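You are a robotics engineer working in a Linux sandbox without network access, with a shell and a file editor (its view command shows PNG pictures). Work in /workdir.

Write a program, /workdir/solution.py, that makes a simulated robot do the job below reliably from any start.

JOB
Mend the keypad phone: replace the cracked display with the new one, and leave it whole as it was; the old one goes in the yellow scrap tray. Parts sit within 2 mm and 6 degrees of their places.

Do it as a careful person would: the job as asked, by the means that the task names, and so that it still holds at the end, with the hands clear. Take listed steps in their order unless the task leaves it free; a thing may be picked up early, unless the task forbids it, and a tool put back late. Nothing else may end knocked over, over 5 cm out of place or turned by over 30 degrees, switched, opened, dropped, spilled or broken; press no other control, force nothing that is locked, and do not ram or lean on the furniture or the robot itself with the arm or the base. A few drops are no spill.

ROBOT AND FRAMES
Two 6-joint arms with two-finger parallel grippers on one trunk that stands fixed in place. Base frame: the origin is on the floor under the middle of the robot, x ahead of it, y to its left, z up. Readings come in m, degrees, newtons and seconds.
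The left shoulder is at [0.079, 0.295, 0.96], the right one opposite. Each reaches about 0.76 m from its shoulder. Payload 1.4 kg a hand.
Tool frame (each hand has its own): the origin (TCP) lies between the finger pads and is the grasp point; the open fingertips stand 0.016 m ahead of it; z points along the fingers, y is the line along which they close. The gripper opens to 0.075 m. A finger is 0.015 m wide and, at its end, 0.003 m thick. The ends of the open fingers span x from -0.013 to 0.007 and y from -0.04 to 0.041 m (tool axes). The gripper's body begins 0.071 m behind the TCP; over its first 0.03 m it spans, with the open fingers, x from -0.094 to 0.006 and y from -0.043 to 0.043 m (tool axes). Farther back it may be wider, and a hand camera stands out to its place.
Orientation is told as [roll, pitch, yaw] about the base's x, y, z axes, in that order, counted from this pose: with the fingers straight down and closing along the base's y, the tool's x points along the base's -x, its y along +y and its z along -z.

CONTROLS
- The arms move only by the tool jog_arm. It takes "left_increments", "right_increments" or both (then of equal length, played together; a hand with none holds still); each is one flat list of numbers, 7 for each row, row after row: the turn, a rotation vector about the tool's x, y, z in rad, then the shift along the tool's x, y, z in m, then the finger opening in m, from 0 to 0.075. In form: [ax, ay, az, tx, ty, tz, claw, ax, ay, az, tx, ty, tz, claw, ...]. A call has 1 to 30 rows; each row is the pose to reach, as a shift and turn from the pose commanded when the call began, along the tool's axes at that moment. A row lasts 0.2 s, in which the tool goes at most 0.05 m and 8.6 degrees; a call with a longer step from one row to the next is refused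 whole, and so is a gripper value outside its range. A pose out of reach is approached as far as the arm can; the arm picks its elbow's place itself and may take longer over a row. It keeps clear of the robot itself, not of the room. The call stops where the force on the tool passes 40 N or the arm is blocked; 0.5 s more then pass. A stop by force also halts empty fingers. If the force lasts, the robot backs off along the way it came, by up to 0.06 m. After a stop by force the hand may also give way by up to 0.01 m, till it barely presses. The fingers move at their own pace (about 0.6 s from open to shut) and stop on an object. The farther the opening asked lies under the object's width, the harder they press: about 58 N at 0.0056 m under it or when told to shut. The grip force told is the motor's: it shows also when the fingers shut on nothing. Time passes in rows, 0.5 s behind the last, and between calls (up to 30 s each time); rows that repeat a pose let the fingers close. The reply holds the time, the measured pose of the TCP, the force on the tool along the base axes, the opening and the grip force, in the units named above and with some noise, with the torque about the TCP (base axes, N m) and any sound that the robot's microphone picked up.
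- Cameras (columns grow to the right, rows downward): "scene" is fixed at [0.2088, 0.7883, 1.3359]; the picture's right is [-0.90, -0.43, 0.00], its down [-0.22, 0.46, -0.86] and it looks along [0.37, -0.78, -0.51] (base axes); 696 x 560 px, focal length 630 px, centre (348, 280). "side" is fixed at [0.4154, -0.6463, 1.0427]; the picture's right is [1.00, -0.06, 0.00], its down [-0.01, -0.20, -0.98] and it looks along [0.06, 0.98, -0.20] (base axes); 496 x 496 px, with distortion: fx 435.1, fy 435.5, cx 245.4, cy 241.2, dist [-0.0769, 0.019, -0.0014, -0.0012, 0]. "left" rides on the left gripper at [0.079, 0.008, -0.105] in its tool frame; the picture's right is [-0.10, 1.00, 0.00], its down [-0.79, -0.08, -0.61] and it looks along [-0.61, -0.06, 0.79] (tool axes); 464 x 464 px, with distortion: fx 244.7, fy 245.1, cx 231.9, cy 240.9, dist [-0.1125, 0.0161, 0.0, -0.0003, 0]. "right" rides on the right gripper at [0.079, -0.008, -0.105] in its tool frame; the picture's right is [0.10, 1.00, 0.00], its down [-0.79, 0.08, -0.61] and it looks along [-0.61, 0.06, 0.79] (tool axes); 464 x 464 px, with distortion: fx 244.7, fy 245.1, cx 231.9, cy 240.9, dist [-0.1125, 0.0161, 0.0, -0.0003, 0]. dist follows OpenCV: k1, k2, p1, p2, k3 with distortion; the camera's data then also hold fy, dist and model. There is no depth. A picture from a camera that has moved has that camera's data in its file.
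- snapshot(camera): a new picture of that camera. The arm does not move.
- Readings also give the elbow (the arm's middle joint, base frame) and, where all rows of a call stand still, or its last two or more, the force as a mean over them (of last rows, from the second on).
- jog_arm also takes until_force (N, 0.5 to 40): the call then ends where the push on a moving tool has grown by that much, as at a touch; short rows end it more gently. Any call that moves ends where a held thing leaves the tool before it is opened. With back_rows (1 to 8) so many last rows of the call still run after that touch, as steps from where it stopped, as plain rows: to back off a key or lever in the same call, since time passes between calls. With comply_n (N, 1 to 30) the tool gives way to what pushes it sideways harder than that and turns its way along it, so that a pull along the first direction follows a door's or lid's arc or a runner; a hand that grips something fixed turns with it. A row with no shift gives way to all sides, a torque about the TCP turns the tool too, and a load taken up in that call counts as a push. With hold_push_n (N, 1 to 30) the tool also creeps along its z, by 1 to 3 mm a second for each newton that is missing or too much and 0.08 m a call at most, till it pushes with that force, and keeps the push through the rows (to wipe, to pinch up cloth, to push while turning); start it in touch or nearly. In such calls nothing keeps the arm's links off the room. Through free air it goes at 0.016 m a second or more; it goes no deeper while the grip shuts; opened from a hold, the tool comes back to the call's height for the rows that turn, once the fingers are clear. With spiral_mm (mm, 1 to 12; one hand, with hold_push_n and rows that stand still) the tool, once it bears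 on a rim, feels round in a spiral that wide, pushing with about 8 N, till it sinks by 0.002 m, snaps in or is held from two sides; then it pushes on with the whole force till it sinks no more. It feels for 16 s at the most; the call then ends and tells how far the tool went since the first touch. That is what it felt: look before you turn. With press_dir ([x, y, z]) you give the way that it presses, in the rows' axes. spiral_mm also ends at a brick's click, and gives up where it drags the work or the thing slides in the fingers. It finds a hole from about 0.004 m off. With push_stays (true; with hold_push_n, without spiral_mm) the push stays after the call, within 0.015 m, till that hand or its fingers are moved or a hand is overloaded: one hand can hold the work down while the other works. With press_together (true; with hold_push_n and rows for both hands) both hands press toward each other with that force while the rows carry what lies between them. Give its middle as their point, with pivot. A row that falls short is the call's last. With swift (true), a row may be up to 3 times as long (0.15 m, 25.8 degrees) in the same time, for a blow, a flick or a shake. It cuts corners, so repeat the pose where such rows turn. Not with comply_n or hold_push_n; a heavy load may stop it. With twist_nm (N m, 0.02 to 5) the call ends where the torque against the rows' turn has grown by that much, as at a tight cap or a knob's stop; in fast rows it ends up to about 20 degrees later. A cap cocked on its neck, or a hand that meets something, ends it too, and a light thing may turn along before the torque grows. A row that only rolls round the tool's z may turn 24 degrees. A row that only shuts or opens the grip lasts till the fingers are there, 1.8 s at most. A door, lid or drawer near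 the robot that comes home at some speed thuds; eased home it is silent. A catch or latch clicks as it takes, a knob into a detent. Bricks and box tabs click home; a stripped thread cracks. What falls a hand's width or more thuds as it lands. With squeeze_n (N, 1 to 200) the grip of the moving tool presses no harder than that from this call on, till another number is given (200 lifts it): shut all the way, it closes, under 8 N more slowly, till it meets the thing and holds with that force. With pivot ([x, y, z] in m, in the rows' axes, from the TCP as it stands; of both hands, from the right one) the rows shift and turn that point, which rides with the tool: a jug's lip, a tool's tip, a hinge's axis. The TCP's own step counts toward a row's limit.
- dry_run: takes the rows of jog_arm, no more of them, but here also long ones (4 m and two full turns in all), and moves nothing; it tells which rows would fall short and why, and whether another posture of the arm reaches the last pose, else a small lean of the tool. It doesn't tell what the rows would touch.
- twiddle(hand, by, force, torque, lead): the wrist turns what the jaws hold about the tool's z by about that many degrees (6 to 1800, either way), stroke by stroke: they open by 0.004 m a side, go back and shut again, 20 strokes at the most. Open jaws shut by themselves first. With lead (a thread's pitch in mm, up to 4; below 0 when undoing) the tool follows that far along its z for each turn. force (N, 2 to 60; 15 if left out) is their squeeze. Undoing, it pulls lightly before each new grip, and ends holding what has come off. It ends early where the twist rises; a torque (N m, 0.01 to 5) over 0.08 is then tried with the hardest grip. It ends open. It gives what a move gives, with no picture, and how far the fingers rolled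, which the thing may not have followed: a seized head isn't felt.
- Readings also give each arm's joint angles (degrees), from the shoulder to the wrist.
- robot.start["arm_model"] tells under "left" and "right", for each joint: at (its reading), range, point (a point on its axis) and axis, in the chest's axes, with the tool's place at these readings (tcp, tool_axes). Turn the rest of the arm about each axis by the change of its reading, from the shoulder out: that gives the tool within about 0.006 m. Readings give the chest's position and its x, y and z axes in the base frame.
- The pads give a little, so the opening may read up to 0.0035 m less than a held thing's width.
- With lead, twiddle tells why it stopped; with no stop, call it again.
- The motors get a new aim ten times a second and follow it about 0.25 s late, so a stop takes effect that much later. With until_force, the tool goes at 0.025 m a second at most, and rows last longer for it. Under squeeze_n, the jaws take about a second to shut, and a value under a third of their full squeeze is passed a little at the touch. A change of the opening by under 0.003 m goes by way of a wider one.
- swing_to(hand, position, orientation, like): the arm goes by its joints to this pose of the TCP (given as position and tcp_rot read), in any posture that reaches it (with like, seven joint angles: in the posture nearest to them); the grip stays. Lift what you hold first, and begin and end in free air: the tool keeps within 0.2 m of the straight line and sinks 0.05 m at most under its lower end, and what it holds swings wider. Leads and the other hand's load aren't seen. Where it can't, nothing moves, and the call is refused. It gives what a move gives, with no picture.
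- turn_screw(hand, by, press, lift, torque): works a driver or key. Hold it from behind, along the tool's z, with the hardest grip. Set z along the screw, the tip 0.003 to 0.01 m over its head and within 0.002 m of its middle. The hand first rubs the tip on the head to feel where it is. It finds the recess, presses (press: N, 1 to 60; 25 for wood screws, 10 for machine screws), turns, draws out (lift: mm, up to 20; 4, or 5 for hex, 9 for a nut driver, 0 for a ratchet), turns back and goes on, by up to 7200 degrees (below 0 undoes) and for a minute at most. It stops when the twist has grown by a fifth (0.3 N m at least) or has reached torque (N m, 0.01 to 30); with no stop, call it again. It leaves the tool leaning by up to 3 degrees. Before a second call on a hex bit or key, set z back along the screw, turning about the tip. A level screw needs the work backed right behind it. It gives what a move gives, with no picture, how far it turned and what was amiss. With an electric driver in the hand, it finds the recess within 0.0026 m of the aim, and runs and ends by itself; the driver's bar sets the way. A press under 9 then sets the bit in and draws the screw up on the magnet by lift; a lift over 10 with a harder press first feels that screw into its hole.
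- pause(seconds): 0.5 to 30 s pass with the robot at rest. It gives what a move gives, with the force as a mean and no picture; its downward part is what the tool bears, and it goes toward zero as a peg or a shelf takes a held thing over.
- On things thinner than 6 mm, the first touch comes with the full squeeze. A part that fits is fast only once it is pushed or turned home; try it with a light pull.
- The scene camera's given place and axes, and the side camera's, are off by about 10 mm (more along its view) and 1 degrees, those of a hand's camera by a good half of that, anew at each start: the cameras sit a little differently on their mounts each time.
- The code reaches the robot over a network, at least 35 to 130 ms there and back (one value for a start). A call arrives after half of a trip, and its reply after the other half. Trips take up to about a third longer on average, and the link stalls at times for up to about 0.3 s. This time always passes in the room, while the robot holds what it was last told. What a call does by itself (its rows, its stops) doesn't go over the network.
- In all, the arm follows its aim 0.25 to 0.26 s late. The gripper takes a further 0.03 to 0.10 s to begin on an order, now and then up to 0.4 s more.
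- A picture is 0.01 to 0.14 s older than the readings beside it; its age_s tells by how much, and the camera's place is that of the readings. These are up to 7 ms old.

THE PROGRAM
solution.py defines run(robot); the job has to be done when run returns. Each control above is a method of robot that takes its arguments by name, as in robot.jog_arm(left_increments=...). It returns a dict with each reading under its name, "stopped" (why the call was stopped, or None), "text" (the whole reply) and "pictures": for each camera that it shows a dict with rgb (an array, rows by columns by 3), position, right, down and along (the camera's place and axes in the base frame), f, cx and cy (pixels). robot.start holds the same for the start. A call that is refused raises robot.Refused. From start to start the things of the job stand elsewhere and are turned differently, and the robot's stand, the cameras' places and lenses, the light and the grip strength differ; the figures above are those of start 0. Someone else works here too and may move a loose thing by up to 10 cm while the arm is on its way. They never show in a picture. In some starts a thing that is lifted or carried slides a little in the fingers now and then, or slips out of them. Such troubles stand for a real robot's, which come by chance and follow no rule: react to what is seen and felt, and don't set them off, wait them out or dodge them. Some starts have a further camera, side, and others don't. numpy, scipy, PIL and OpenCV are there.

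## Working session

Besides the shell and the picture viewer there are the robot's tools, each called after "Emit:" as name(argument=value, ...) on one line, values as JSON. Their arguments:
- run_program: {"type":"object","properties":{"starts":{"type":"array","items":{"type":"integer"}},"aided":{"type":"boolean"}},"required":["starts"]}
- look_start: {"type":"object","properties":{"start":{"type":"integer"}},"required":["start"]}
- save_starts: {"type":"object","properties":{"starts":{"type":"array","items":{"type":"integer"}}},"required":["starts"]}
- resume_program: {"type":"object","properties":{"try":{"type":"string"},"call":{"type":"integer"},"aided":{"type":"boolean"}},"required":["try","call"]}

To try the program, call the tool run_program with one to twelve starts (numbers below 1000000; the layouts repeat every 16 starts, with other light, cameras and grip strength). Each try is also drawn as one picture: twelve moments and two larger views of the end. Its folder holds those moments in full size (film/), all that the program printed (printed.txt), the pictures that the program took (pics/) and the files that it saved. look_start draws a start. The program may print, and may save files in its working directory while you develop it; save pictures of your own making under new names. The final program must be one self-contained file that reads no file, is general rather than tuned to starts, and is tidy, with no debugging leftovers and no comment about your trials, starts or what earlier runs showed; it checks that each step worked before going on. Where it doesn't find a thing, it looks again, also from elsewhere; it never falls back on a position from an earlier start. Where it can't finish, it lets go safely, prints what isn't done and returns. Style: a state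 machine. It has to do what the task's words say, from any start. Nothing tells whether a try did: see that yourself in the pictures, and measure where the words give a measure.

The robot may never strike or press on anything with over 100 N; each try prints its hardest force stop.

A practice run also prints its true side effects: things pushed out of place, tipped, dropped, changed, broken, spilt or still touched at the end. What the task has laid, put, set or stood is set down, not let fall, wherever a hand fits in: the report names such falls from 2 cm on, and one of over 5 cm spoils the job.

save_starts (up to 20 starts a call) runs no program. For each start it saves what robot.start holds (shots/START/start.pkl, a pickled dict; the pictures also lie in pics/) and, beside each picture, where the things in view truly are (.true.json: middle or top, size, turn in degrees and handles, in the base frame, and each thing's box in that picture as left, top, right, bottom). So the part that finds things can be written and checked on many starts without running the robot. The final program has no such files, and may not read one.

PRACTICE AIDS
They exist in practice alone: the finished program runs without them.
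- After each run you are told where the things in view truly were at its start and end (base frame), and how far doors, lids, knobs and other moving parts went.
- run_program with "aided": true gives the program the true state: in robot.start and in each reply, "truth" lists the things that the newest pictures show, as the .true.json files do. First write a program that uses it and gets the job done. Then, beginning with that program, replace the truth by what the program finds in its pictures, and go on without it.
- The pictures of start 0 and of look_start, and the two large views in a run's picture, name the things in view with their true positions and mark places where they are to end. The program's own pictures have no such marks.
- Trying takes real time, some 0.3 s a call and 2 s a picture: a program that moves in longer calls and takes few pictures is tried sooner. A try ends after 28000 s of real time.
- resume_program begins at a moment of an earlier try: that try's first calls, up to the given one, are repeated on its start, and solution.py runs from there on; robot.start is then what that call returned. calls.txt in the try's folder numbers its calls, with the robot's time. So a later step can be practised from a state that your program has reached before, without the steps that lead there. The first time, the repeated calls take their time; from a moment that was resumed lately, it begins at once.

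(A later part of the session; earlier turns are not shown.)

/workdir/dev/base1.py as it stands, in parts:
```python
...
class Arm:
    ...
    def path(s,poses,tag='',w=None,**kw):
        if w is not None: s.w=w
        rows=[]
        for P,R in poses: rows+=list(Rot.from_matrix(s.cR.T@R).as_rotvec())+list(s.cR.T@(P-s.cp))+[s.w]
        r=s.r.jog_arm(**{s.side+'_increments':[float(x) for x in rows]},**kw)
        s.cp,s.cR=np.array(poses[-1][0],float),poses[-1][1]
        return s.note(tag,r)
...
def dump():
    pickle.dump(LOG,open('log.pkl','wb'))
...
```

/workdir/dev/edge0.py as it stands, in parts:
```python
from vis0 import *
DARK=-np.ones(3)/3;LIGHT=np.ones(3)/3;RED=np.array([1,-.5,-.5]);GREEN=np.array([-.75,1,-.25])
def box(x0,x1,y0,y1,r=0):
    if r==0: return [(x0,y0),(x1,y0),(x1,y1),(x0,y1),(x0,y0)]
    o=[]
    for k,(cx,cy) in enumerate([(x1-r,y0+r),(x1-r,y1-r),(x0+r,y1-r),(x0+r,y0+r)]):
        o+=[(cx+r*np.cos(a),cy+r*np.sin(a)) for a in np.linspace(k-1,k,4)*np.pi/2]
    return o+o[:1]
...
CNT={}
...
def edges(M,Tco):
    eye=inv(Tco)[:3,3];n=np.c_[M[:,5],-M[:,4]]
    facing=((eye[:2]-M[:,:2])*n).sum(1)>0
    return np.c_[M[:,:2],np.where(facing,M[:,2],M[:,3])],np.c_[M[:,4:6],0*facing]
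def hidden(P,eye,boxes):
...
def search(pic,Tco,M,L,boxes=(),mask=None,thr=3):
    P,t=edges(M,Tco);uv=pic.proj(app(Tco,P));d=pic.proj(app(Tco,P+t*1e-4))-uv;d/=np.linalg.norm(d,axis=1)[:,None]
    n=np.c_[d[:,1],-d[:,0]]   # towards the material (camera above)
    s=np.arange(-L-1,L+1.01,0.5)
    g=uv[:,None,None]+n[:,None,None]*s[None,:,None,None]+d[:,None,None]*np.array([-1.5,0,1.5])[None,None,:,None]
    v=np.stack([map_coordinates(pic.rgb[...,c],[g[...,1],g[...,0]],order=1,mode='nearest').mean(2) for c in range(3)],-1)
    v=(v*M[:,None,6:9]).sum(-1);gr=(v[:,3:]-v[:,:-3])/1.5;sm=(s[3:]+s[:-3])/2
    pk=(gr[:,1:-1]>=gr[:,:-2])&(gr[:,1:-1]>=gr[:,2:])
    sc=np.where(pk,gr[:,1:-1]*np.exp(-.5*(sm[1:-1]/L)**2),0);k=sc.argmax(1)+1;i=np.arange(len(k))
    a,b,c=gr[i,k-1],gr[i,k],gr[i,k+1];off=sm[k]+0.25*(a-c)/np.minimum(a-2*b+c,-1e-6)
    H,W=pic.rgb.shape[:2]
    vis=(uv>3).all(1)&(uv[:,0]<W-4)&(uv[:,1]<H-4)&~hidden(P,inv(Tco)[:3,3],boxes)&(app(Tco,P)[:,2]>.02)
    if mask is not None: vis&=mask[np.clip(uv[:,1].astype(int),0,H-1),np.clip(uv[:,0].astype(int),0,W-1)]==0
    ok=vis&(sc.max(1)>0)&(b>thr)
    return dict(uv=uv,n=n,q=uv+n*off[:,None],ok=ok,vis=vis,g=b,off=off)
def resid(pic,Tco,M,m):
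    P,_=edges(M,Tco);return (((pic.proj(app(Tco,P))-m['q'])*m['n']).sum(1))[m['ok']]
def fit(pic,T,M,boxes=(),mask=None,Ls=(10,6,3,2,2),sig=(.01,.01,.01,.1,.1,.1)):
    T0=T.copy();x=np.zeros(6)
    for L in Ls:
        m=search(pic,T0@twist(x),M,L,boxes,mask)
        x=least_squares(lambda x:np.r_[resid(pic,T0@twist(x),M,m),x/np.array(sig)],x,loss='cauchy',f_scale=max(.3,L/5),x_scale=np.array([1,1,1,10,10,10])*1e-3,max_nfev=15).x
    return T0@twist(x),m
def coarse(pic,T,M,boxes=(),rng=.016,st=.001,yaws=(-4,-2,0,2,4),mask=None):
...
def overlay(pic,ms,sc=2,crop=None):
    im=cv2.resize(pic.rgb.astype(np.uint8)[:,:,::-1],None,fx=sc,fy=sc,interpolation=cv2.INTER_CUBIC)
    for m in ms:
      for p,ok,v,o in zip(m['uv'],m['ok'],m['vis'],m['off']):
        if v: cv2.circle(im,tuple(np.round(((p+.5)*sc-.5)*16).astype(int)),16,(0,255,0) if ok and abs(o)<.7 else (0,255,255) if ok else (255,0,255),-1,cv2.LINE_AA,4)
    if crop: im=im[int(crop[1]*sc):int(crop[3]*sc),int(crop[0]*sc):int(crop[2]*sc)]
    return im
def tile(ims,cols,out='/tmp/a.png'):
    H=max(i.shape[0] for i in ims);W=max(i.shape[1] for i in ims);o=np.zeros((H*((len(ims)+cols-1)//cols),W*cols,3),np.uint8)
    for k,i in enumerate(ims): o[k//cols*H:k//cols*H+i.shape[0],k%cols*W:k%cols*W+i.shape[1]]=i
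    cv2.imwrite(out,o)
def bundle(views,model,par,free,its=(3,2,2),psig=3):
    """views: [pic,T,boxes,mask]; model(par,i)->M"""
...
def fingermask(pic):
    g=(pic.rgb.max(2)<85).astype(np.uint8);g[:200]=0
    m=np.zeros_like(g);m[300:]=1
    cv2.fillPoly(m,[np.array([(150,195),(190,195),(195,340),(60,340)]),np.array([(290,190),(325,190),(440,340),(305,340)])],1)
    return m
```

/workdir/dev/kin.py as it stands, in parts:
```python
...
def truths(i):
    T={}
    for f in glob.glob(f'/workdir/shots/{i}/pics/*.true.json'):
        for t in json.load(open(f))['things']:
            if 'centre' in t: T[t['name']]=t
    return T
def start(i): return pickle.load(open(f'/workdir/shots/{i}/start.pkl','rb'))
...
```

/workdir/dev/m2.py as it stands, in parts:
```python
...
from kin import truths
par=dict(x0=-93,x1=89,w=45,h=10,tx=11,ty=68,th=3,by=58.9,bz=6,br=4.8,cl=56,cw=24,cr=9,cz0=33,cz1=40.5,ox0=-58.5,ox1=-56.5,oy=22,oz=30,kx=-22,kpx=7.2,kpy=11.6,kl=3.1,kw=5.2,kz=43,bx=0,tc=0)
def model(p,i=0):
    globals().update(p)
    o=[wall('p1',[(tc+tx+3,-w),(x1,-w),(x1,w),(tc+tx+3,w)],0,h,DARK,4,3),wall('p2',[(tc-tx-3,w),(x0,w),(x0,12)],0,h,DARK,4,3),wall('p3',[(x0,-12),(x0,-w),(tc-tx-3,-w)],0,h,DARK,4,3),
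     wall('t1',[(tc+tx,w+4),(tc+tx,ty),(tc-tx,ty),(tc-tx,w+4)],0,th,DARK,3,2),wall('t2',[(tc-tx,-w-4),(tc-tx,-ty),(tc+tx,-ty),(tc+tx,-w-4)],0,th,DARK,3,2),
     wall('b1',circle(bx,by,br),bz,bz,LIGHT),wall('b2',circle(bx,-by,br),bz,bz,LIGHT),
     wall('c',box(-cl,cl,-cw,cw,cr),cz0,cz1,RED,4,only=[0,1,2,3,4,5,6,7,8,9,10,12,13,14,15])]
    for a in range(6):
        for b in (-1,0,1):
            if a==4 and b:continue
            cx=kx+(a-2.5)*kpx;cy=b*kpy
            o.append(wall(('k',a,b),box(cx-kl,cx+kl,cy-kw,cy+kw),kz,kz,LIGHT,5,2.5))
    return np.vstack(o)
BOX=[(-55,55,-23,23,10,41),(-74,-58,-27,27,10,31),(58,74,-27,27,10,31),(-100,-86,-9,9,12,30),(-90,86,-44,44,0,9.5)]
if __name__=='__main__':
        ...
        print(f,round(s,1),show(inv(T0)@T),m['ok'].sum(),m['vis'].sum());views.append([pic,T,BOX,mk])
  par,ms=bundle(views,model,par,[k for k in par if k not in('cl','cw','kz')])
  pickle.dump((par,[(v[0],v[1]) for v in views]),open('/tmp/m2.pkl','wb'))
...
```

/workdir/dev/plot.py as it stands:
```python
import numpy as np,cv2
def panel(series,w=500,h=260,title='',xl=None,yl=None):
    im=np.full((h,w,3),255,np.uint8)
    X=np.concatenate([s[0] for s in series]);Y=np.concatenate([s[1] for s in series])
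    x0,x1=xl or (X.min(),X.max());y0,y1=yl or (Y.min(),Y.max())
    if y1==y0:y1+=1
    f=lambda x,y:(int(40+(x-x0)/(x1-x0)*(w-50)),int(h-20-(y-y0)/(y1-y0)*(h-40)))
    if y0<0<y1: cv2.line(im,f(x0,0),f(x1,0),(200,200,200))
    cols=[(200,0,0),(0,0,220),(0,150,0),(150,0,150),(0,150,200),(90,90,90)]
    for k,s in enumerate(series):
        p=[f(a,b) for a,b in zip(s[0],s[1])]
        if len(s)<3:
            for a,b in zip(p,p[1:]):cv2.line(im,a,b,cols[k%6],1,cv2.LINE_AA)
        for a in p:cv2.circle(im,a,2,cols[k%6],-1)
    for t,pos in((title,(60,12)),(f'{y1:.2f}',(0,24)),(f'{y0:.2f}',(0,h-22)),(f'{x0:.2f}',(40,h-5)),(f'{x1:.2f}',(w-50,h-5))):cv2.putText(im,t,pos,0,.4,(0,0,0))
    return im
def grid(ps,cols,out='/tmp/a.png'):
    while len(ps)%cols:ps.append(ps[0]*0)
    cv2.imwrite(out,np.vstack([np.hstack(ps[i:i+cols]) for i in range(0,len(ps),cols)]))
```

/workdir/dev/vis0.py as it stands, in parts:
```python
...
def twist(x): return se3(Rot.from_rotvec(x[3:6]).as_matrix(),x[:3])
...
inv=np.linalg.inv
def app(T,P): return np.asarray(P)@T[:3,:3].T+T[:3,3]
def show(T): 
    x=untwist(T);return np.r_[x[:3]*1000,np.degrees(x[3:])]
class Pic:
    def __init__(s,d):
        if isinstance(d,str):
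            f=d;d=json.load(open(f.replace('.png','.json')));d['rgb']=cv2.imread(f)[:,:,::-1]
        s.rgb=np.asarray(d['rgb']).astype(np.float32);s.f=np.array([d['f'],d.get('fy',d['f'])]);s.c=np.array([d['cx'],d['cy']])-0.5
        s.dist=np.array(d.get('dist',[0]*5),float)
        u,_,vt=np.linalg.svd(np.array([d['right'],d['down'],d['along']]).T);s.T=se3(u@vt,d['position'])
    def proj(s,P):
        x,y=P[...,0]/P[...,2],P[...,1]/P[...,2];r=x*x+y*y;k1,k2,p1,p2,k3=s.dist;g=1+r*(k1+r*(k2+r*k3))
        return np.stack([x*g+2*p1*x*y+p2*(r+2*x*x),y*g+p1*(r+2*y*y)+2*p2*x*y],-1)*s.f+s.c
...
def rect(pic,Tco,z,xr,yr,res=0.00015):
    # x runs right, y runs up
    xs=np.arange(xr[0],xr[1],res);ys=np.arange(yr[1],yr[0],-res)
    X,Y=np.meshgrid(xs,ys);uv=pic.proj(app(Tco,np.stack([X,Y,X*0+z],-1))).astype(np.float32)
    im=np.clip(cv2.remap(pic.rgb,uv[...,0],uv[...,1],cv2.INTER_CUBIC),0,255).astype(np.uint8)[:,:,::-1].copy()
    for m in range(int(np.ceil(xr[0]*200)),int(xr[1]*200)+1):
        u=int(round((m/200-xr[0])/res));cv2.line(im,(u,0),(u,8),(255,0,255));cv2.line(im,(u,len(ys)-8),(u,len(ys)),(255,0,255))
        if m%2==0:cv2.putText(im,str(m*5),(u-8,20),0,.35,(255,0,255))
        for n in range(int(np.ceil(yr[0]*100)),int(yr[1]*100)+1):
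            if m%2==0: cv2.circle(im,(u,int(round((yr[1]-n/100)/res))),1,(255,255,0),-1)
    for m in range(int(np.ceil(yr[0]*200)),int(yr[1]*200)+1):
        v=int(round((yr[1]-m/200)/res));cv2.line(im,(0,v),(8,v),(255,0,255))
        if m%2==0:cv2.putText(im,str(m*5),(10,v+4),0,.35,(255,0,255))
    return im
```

View /tmp/a.png

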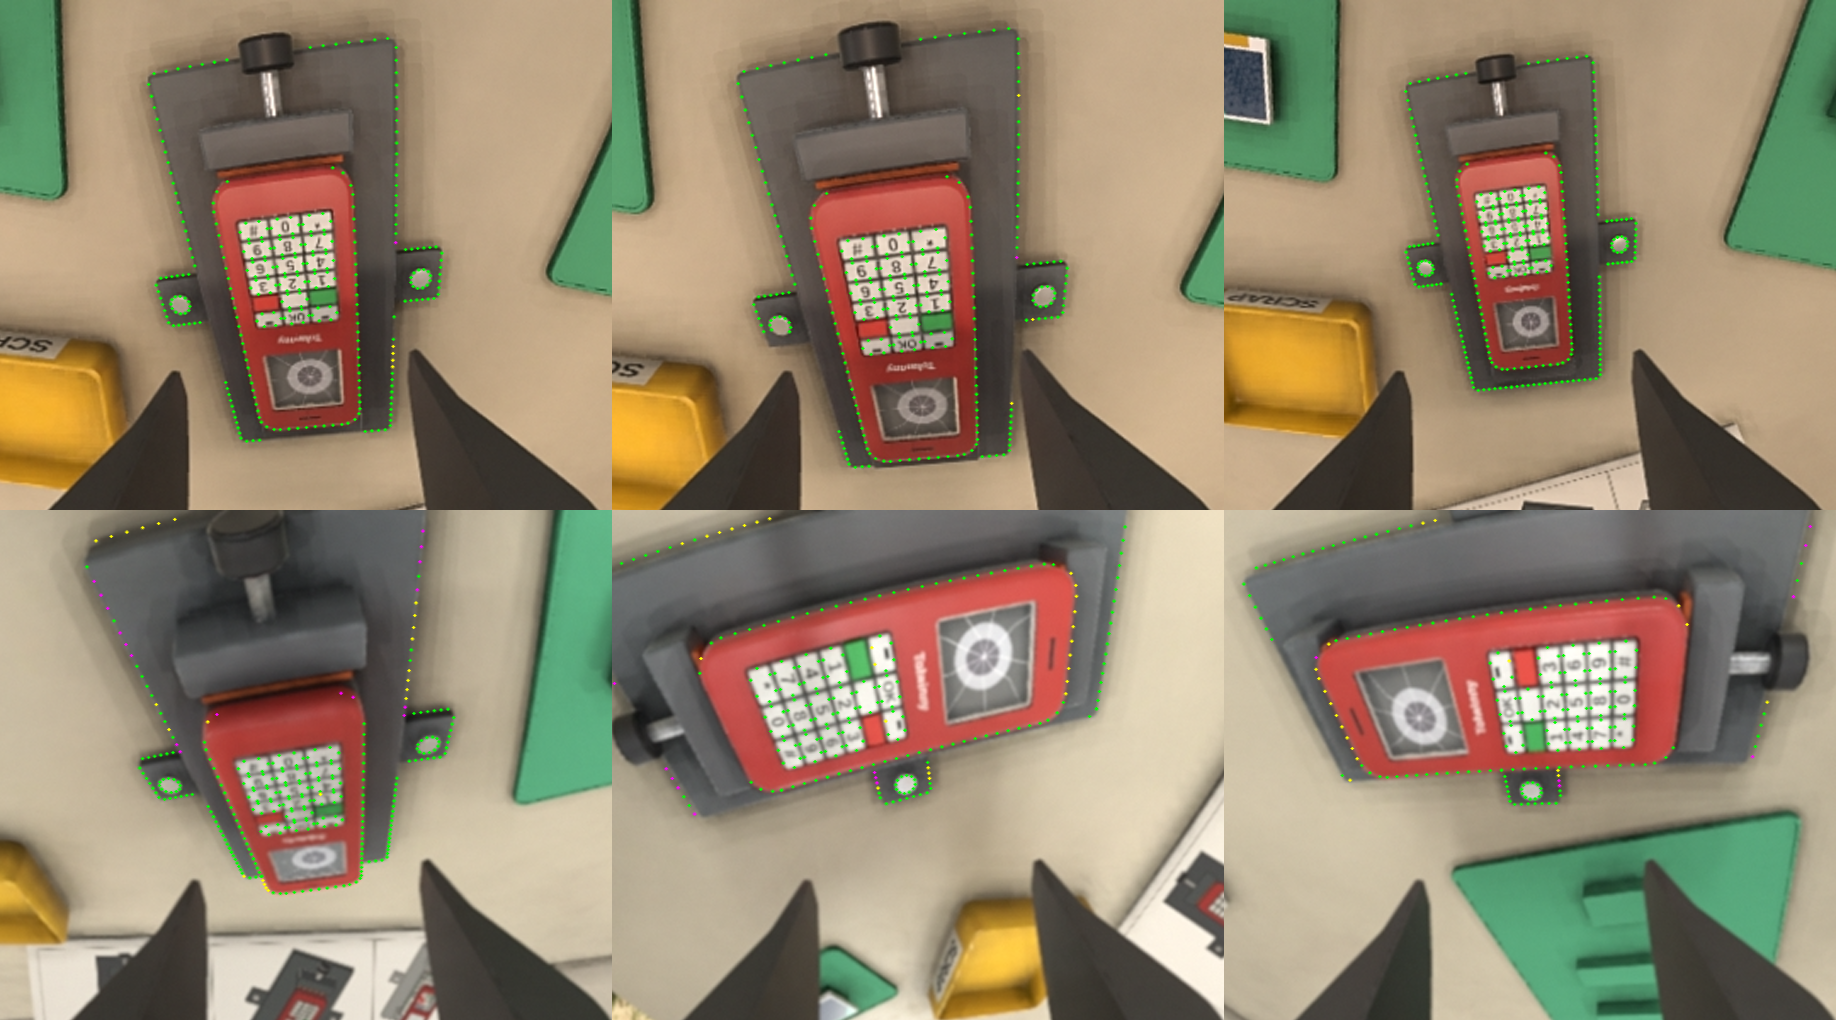

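```bash
cd /workdir; cat > dev/m3.py <<'EOF'
import sys;sys.path.insert(0,'dev')
from m2 import *
p,vs=pickle.load(open('/tmp/m2.pkl','rb'))
views=[[a,b,BOX,fingermask(a)] for a,b in vs]
p.update(x0=-92,x1=92,w=44,h=10,kx=-22,kpx=7,kpy=11,bx=0,tc=0,cz0=34)
for v in views: v[1],m=fit(v[0],v[1],model(p)[:-128],BOX,v[3],Ls=(5,3,2));v[1],m=fit(v[0],v[1],model(p),BOX,v[3],Ls=(2,2))
for i in (0,1,2,3,5,6,7,8,9,14,15):
    pic=Pic(f'shots/{i}/pics/000_scene.png');c=truths(i)['red front cover']['centre'];T0=inv(pic.T)@se3(None,[c[0],c[1],.74]);M=model(p)[:-128]
    T,s=coarse(pic,T0,M,BOX,rng=.04,st=.002,yaws=(-2,0,2));T,m=fit(pic,T,M,BOX,Ls=(5,3,2,2));print(i,round(s,1),show(inv(T0)@T),m['ok'].sum(),m['vis'].sum());views.append([pic,T,BOX,None])
mod=lambda p,i:model(p) if i<10 else model(p)[:-128]
free=[k for k in p if k not in('cl','kz','ox0','ox1','oy','oz','kpx','kpy','bx','tc')]
p,ms=bundle(views,mod,p,free,its=(4,3,2,2,2))
p,ms=bundle(views,mod,p,free+['kz','cl','bx','tc'],its=(2,2))
pickle.dump((p,[(v[0],v[1]) for v in views]),open('/tmp/m3.pkl','wb'))
for v in views[:10]: print(show(v[0].T@v[1]))
tile([overlay(v[0],[m],1.7,(60,0,420,300)) for v,m in list(zip(views,ms))[3:6]],3)
EOF
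python3 dev/m3.py
```

```text
0 7.7 [-8.25 -3.65 -0.26 -0.42  0.88 -0.7 ] 118 119
1 7.6 [  5.26 -10.06  -9.78  -0.89  -0.01  -0.53] 120 122
2 6.0 [17.   19.04 13.55  1.51 -1.56  0.39] 130 130
3 6.6 [-11.75  -8.27  15.16  -0.8    0.91  -0.2 ] 109 109
5 7.2 [-15.11  15.02  10.35   0.12  -0.43   1.78] 113 113
6 7.4 [ 3.37  9.3  -3.12  0.57  0.31  0.14] 125 127
7 8.0 [-1.2  15.35 -3.09 -0.24  0.13  1.1 ] 114 114
8 7.7 [ 21.69  -2.43 -13.82  -0.79   0.29   0.54] 125 126
9 7.6 [16.    4.   -0.05 -0.59  0.07  0.57] 137 137
14 7.1 [  6.23   1.57 -20.63  -0.4    0.75   0.29] 120 120
15 6.6 [ 4.41 -3.51 11.01 -0.32 -0.11  0.46] 103 106
mad [0.1, 0.13, 0.1, 0.23, 0.26, 0.27, 0.16, 0.15, 0.28, 0.19, 0.09, 0.09, 0.1, 0.13, 0.1, 0.09, 0.09, 0.09, 0.08, 0.07, 0.13]
x0=-92.37(0.09), x1=92.59(0.14), w=45.02(0.05), h=7.66(0.15), tx=12.20(0.04), ty=67.46(0.08), th=3.17(0.14), by=57.40(0.06), bz=6.69(0.08), br=4.74(0.03), cw=24.11(0.02), cr=7.32(0.13), cz0=36.23(0.20), cz1=40.04(0.08), kx=-22.64(0.06), kl=2.88(0.02), kw=4.81(0.02)
mad [0.1, 0.12, 0.09, 0.2, 0.23, 0.28, 0.15, 0.15, 0.27, 0.19, 0.1, 0.09, 0.1, 0.11, 0.1, 0.09, 0.09, 0.11, 0.09, 0.08, 0.14]
x0=-92.17(0.13), x1=93.03(0.21), w=45.05(0.07), h=7.48(0.17), tx=12.26(0.05), ty=67.51(0.11), th=2.97(0.17), by=57.39(0.09), bz=6.64(0.09), br=4.75(0.03), cw=24.09(0.04), cr=7.61(0.16), cz0=36.07(0.27), cz1=40.21(0.16), kx=-22.49(0.08), kl=2.89(0.02), kw=4.81(0.02), kz=42.99(0.18), cl=56.11(0.10), bx=0.25(0.08), tc=0.30(0.08)
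[483.87 202.9  743.73   0.73   2.04   1.59]
[484.16 201.93 743.81   0.69   1.99   1.56]
[481.58 202.57 744.14   0.68   2.34   1.42]
[439.04 205.28 734.04  -1.79   0.94   3.11]
[437.61 204.91 736.59  -1.01   3.55   3.1 ]
[437.3  200.11 737.75  -0.82   1.85   3.69]
[435.92 202.98 737.69  -1.09   1.89   3.99]
[434.77 208.34 743.77   0.49   2.55   4.  ]
[436.92 206.51 740.25   0.28   3.09   2.85]
[435.99 205.88 739.41  -0.48   1.76   3.7 ]
```

View /tmp/a.png

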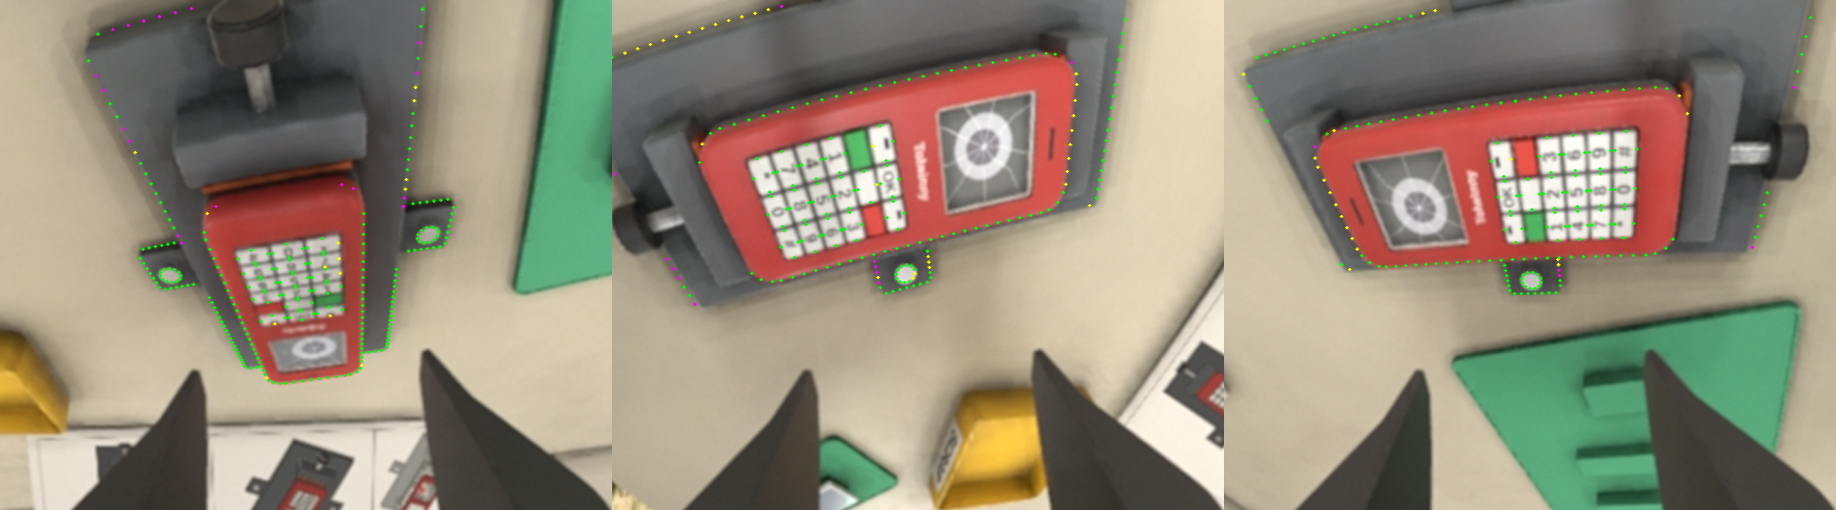

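```bash
cd /workdir; for i in 0 1 2 3 4 5; do python3 -c "
import json
for c in ('left','right','scene'):
    d=json.load(open('shots/$i/pics/000_%s.json'%c));print($i,c,[d.get(k) for k in('f','fy','cx','cy','dist')],end=' | ')
print()"; done; cat > dev/m4.py <<'EOF'
import sys;sys.path.insert(0,'dev')
from m2 import *
p,vs=pickle.load(open('/tmp/m3.pkl','rb'))
p.update(x0=-92.5,x1=92.5,w=45,h=8,bx=0,tc=0,cl=56,kz=43)
M=model(p)
for grp in(vs[:3],vs[3:10]):
    pics=[a for a,b in grp];Ts=[b for a,b in grp];f0=pics[0].f.copy();c0=pics[0].c.copy();d0=pics[0].dist.copy()
    def seti(x):
        for a in pics:a.f=f0*(1+x[0:2]/100);a.c=c0+x[2:4];a.dist=d0+np.r_[x[4:6]/100,0,0,0]
    x=np.zeros(6+6*len(pics))
    for L in(4,3,2,2):
        seti(x);ms=[search(a,T@twist(x[6+6*i:12+6*i]/1000),M,L,BOX,fingermask(a)) for i,(a,T) in enumerate(zip(pics,Ts))]
        def res(x):
            seti(x);return np.concatenate([resid(a,T@twist(x[6+6*i:12+6*i]/1000),M,m) for i,(a,T,m) in enumerate(zip(pics,Ts,ms))]+[x[:6]/5])
        r=least_squares(res,x,loss='cauchy',f_scale=.4,max_nfev=12);x=r.x
    print(x[:6],np.median(np.abs(r.fun)),np.sqrt(np.diag(inv(r.jac.T@r.jac)))[:6]*.3)
EOF
python3 dev/m4.py
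```

```text
0 left [244.7, 245.1, 231.9, 240.9, [-0.1125, 0.0161, 0.0, -0.0003, 0]] | 0 right [244.7, 245.1, 231.9, 240.9, [-0.1125, 0.0161, 0.0, -0.0003, 0]] | 0 scene [629.8, None, 348.0, 280.0, None] | 
1 left [244.7, 245.1, 231.9, 240.9, [-0.1125, 0.0161, 0.0, -0.0003, 0]] | 1 right [244.7, 245.1, 231.9, 240.9, [-0.1125, 0.0161, 0.0, -0.0003, 0]] | 1 scene [633.2, None, 348.0, 280.0, None] | 
2 left [244.7, 245.1, 231.9, 240.9, [-0.1125, 0.0161, 0.0, -0.0003, 0]] | 2 right [244.7, 245.1, 231.9, 240.9, [-0.1125, 0.0161, 0.0, -0.0003, 0]] | 2 scene [697.3, None, 348.0, 280.0, None] | 
3 left [244.7, 245.1, 231.9, 240.9, [-0.1125, 0.0161, 0.0, -0.0003, 0]] | 3 right [244.7, 245.1, 231.9, 240.9, [-0.1125, 0.0161, 0.0, -0.0003, 0]] | 3 scene [698.7, None, 348.0, 280.0, None] | 
4 left [244.7, 245.1, 231.9, 240.9, [-0.1125, 0.0161, 0.0, -0.0003, 0]] | 4 right [244.7, 245.1, 231.9, 240.9, [-0.1125, 0.0161, 0.0, -0.0003, 0]] | 4 scene [688.4, None, 348.0, 280.0, None] | 
5 left [244.7, 245.1, 231.9, 240.9, [-0.1125, 0.0161, 0.0, -0.0003, 0]] | 5 right [244.7, 245.1, 231.9, 240.9, [-0.1125, 0.0161, 0.0, -0.0003, 0]] | 5 scene [722.4, None, 348.0, 280.0, None] | 
[-1.22 -1.3  -0.    1.32 -0.04 -0.26] 0.09322880046879575 [0.24 0.26 0.44 1.41 0.52 0.33]
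[-1.2  -0.98  1.57  0.62  0.74  0.08] 0.19271065831886997 [0.17 0.17 0.39 0.91 0.28 0.14]
```

```bash
cd /workdir; cat > dev/m5.py <<'EOF'
import sys;sys.path.insert(0,'dev')
from m2 import *
p,vs=pickle.load(open('/tmp/m3.pkl','rb'))
p.update(x0=-92.5,x1=92.5,w=45,h=8,bx=0,tc=0,cl=56,kz=43)
M=model(p);o=[]
for k,crop in((3,(100,0,340,230)),(7,(130,20,370,290))):
    a,T=vs[k];m=search(a,T,M,3,BOX,fingermask(a));o.append(overlay(a,[m],3.5,crop))
tile(o,2)
EOF
python3 dev/m5.py
```

```text
(no output)
```

View /tmp/a.png

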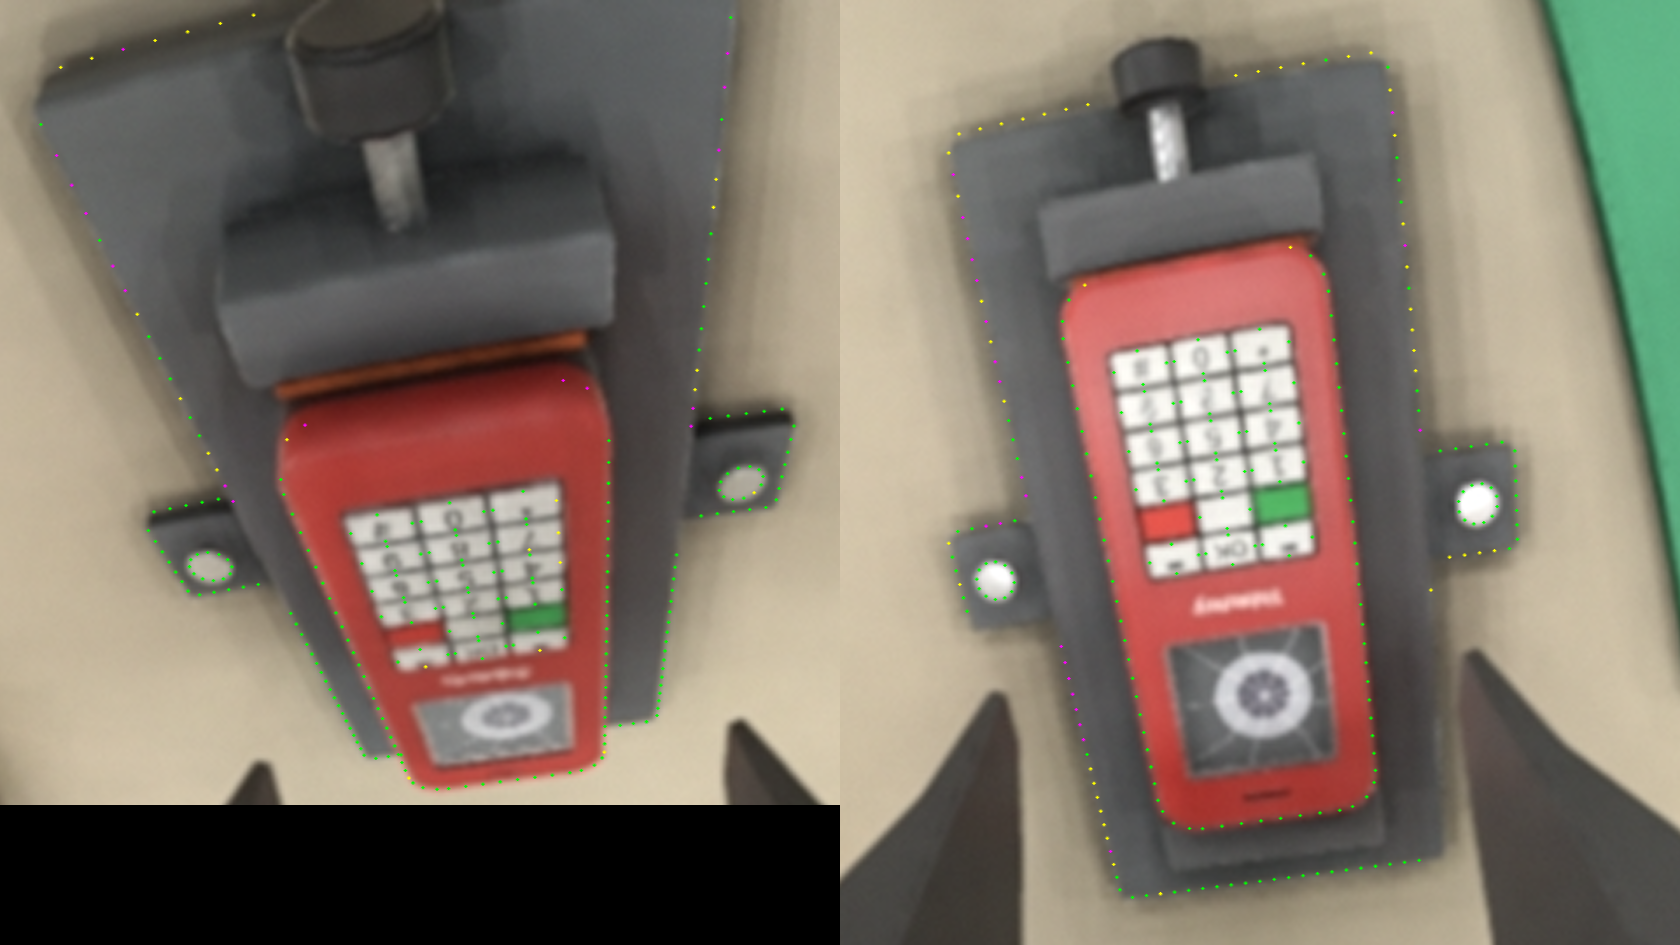

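```bash
cd /workdir; cat > dev/m6.py <<'EOF'
import sys;sys.path.insert(0,'dev')
from m2 import *
o=[]
for f in ['runs/009_start3/pics/005_left.png','runs/009_start3/pics/008_left.png','runs/003_start1/pics/010_left.png']+[f'shots/{i}/pics/000_left.png' for i in (2,6,8,12,15)]:
    a=Pic(f);px=a.rgb[:280].reshape(-1,3);s=px.sum(1);ch=px/s[:,None];k=(s>330)&(np.abs(ch-1/3).max(1)<.09);t=np.median(px[k],0);print(t)
    n=a.rgb/t*180;c=n[...,2]-n[...,0]
    im=np.clip(100+c*4,0,255).astype(np.uint8)[:320,80:400] if 'runs' in f else np.clip(100+c*4,0,255).astype(np.uint8)[60:380,80:400]
    o.append(cv2.cvtColor(cv2.resize(im,None,fx=1.3,fy=1.3),cv2.COLOR_GRAY2BGR))
tile(o,4)
EOF
python3 dev/m6.py
```

```text
[201. 188. 163.]
[199. 186. 161.]
[195. 169. 138.]
[187. 181. 157.]
[167. 159. 141.]
[176. 163. 137.]
[191. 173. 144.]
[149. 139. 112.]
```

View /tmp/a.png

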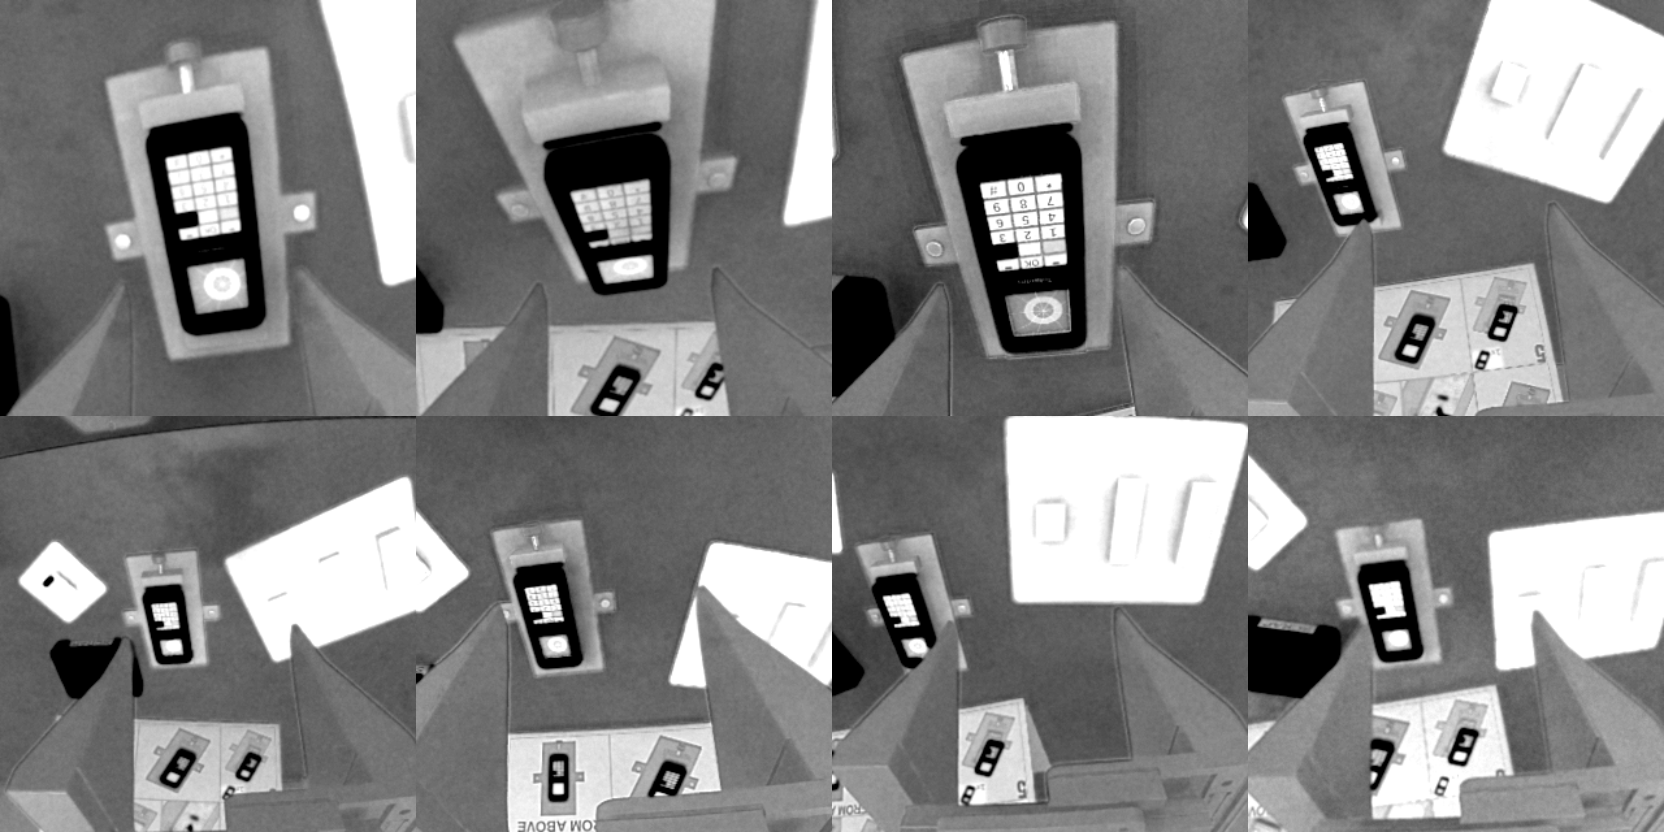

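```bash
cd /workdir; python3 - <<'EOF'
s=open('dev/vis0.py').read()
s=s.replace("        s.dist=np.array","        px=s.rgb[:280].reshape(-1,3);sm=px.sum(1)+1;ch=px/sm[:,None];k=(sm>250)&(np.abs(ch-1/3).max(1)<.09);s.raw=s.rgb;s.rgb=s.rgb*(180/np.median(px[k],0))\n        s.dist=np.array")
s=s.replace("cv2.remap(pic.rgb,","cv2.remap(pic.raw,")
open('dev/vis0.py','w').write(s)
s=open('dev/edge0.py').read()
s=s.replace("DARK=-np","BLUE=np.array([-2,0,2.])-.05;DARK=-np").replace("pic.rgb.astype(np.uint8)","pic.raw.astype(np.uint8)")
s=s.replace("np.where(facing,M[:,2],M[:,3])]","np.where(facing&(M[:,2]>-.5),M[:,2],M[:,3])]")
s=s.replace("    if mask is not None: vis","    eye=inv(Tco)[:3,3];vis&=~((M[:,2]<-.5)&(((eye[:2]-M[:,:2])*np.c_[M[:,5],-M[:,4]]).sum(1)>0.1*(eye[2]-M[:,3])))\n    if mask is not None: vis")
s=s.replace("def box(","TOP=-1000\ndef box(",1)
open('dev/edge0.py','w').write(s)
s=open('dev/m2.py').read()
s=s.replace("0,h,DARK","TOP,h,BLUE").replace("0,th,DARK","TOP,th,BLUE").replace("x0=-93,x1=89,w=45,h=10,tx=11,ty=68,th=3,by=58.9,bz=6","x0=-92.5,x1=92.5,w=45,h=8,tx=12,ty=67,th=4,by=57,bz=6.5").replace("kpx=7.2,kpy=11.6,kl=3.1,kw=5.2","kpx=7,kpy=11,kl=2.9,kw=4.8").replace("cr=9,cz0=33,cz1=40.5","cr=8,cz0=34,cz1=40.5").replace("[:-64]","[:-128]").replace("-44,44,0,9.5","-44,44,0,7")
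s=s.replace("par,ms=bundle(views,model,par,[k for k in par if k not in('cl','cw','kz')])","par,ms=bundle(views,model,par,[k for k in par if k not in('kpx','kpy','kz','ox0','ox1','oy','oz','bx','tc')],its=(3,3,2,2,2))")
open('dev/m2.py','w').write(s)
EOF
python3 dev/m2.py; sed -i 's/p.update(x0=-92,x1=92,w=44,h=10,kx=-22,kpx=7,kpy=11,bx=0,tc=0,cz0=34)//; s/^for v in views: v\[1\],m=fit.*//' dev/m3.py; python3 dev/m3.py | tail -14; python3 dev/m4.py
```

```text
runs/003_start1/pics/006_left.png 7.1 [-6.14  2.94  4.52  0.73  1.23  1.57] 262 262
runs/003_start1/pics/010_left.png 6.1 [-5.84  1.72  4.19  0.42  1.32  1.52] 242 242
runs/003_start1/pics/003_left.png 7.6 [-8.55  3.33  5.    1.7   1.6   1.38] 288 288
runs/009_start3/pics/008_left.png 4.7 [-2.62  5.33 -5.18 -1.81  1.16  3.09] 254 255
runs/009_start3/pics/018_left.png 5.2 [-2.2   3.9  -4.6  -1.62  2.57  3.42] 247 247
runs/009_start3/pics/013_left.png 4.1 [-2.31  1.55 -4.14 -0.12  0.82  3.49] 216 243
runs/009_start3/pics/010_left.png 7.3 [-4.12  3.15 -2.33 -0.81  1.45  3.87] 253 253
runs/009_start3/pics/005_left.png 7.3 [-5.06  8.3   3.58  0.45  1.74  3.97] 262 264
runs/009_start3/pics/016_left.png 7.4 [-1.8   5.13 -1.71 -1.12  1.53  3.49] 273 273
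runs/009_start3/pics/003_left.png 7.7 [-3.91  5.96 -0.49 -0.36  1.11  3.73] 271 271
mad [0.21, 0.18, 0.22, 0.16, 0.15, 0.11, 0.17, 0.2, 0.12, 0.17]
x0=-91.48(0.12), x1=91.22(0.20), w=44.82(0.06), h=9.00(0.16), tx=11.57(0.10), ty=66.35(0.11), th=5.02(0.21), by=56.72(0.08), bz=7.98(0.14), br=4.82(0.03), cl=55.52(0.09), cw=23.73(0.04), cr=7.46(0.14), cz0=33.27(0.16), cz1=40.75(0.10), kx=-21.90(0.07), kl=2.90(0.02), kw=4.82(0.02)
mad [0.19, 0.18, 0.26, 0.17, 0.16, 0.11, 0.18, 0.21, 0.12, 0.17, 0.1, 0.18, 0.15, 0.15, 0.08, 0.15, 0.15, 0.15, 0.11, 0.1, 0.12]
x0=-91.53(0.10), x1=91.34(0.15), w=44.87(0.05), h=8.88(0.14), tx=11.48(0.08), ty=66.36(0.09), th=5.17(0.18), by=56.76(0.07), bz=7.85(0.13), br=4.76(0.03), cw=23.73(0.02), cr=7.43(0.12), cz0=33.22(0.14), cz1=40.75(0.08), kx=-21.96(0.07), kl=2.90(0.02), kw=4.82(0.02)
mad [0.21, 0.18, 0.27, 0.17, 0.15, 0.11, 0.18, 0.2, 0.11, 0.18, 0.08, 0.17, 0.12, 0.16, 0.08, 0.16, 0.16, 0.14, 0.11, 0.1, 0.15]
x0=-91.51(0.13), x1=91.30(0.19), w=44.86(0.06), h=8.87(1.55), tx=11.83(0.07), ty=66.27(0.11), th=5.35(1.55), by=56.78(0.08), bz=7.72(1.55), br=4.76(0.03), cw=23.72(0.04), cr=7.43(0.15), cz0=33.20(1.55), cz1=40.75(1.55), kx=-21.94(0.07), kl=2.90(0.02), kw=4.82(0.02), kz=42.98(1.55), cl=55.50(0.09), bx=0.07(0.08), tc=-0.45(0.10)
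[482.96 202.87 744.52   0.61   2.17   1.57]
[483.3  201.74 744.24   0.43   2.18   1.44]
[480.72 202.94 747.37   1.06   1.7    1.39]
[437.17 205.37 734.83  -1.73   1.22   3.08]
[437.74 204.38 736.09  -1.31   2.6    3.43]
[437.56 201.01 736.56  -0.51   0.88   3.58]
[435.52 202.91 738.28  -0.95   1.61   3.92]
[434.88 208.36 744.3    0.54   1.65   4.  ]
[438.09 205.38 738.8   -0.88   1.44   3.5 ]
[435.49 206.02 740.33  -0.29   1.38   3.68]
[ 4.63  3.09 -1.42 13.91 -0.08 -0.26] 0.19221381042806301 [0.42 0.46 0.65 2.68 0.75 0.42]
[-1.15 -1.41 -0.88 -2.31  0.31  0.01] 0.19104726629804006 [0.17 0.2  0.4  0.96 0.27 0.13]
```

```bash
cd /workdir; cat > dev/m5.py <<'EOF'
import sys;sys.path.insert(0,'dev')
from m2 import *
p,vs=pickle.load(open('/tmp/m3.pkl','rb'))
M=model(p);ps=[]
from plot import *
for k in(0,1,2,3,7,9):
    a,T=vs[k];m=search(a,T,M,2,BOX,fingermask(a));i=np.nonzero(m['ok'])[0];i=i[i<len(M)-100]
    ps.append(panel([(i,m['off'][i],0)],w=800,h=170,yl=(-1.2,1.2),xl=(0,len(M)-100)))
grid(ps,2)
n=0
for k,v in CNT.items():
    if isinstance(k[0],str) and k[0][0] in 'pt' or k[1]==0 and isinstance(k[0],str) or k[0]=='c' and v>2: print(k,n,end='; ')
    n+=v
print(len(M)-100)
EOF
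python3 dev/m5.py
```

```text
('p1', 0) 0; ('p1', 1) 18; ('p1', 2) 39; ('p2', 0) 57; ('p2', 1) 75; ('p3', 0) 82; ('p3', 1) 89; ('t1', 0) 107; ('t1', 1) 112; ('t1', 2) 119; ('t2', 0) 124; ('t2', 1) 129; ('t2', 2) 136; ('b1', 0) 141; ('b2', 0) 153; ('c', 0) 165; ('c', 3) 168; ('c', 7) 179; ('c', 15) 209; 197
```

View /tmp/a.png

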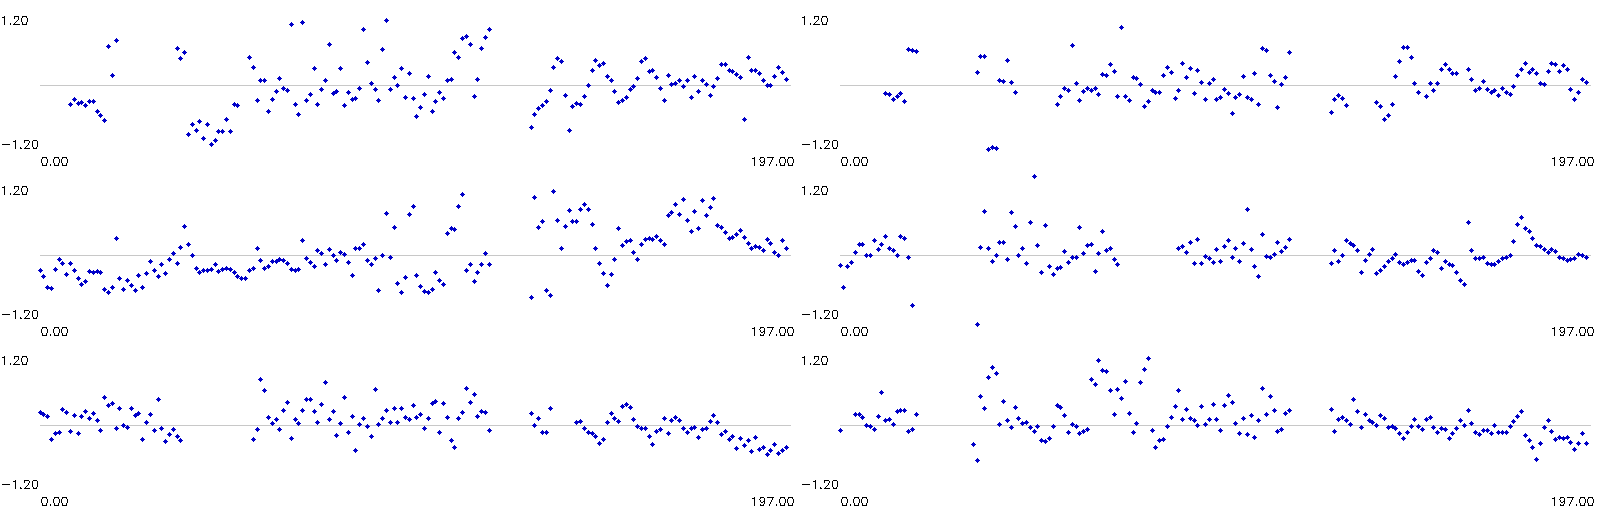

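```bash
cd /workdir; cat > dev/f1.py <<'EOF'
import sys;sys.path.insert(0,'dev')
from edge0 import *
from kin import *
from base1 import rpy2R
o=[]
for i,cam,side in((3,'scene','left'),(1,'scene','right'),(7,'scene','right'),(0,'side','right')):
    st=start(i);a=Pic(st['pictures'][cam]);u,v=a.proj(app(inv(a.T),np.array(st[side+'_position']))).astype(int)
    o.append(cv2.resize((255*(a.raw[v-50:v+30,u-40:u+40,::-1]/255)**.6).astype(np.uint8),None,fx=5.5,fy=5.5,interpolation=cv2.INTER_CUBIC))
for f,c in(('runs/003_start1/pics/003_left.png',(120,205)),('runs/003_start1/pics/003_left.png',(280,195)),('runs/003_start1/pics/012_left.png',(190,200)),('runs/003_start1/pics/017_left.png',(165,200))):
    a=Pic(f);o.append(cv2.resize((255*(a.raw[c[1]:c[1]+80,c[0]:c[0]+80,::-1]/255)**.6).astype(np.uint8),None,fx=5.5,fy=5.5,interpolation=cv2.INTER_CUBIC))
tile(o,4)
EOF
python3 dev/f1.py
```

```text
(no output)
```

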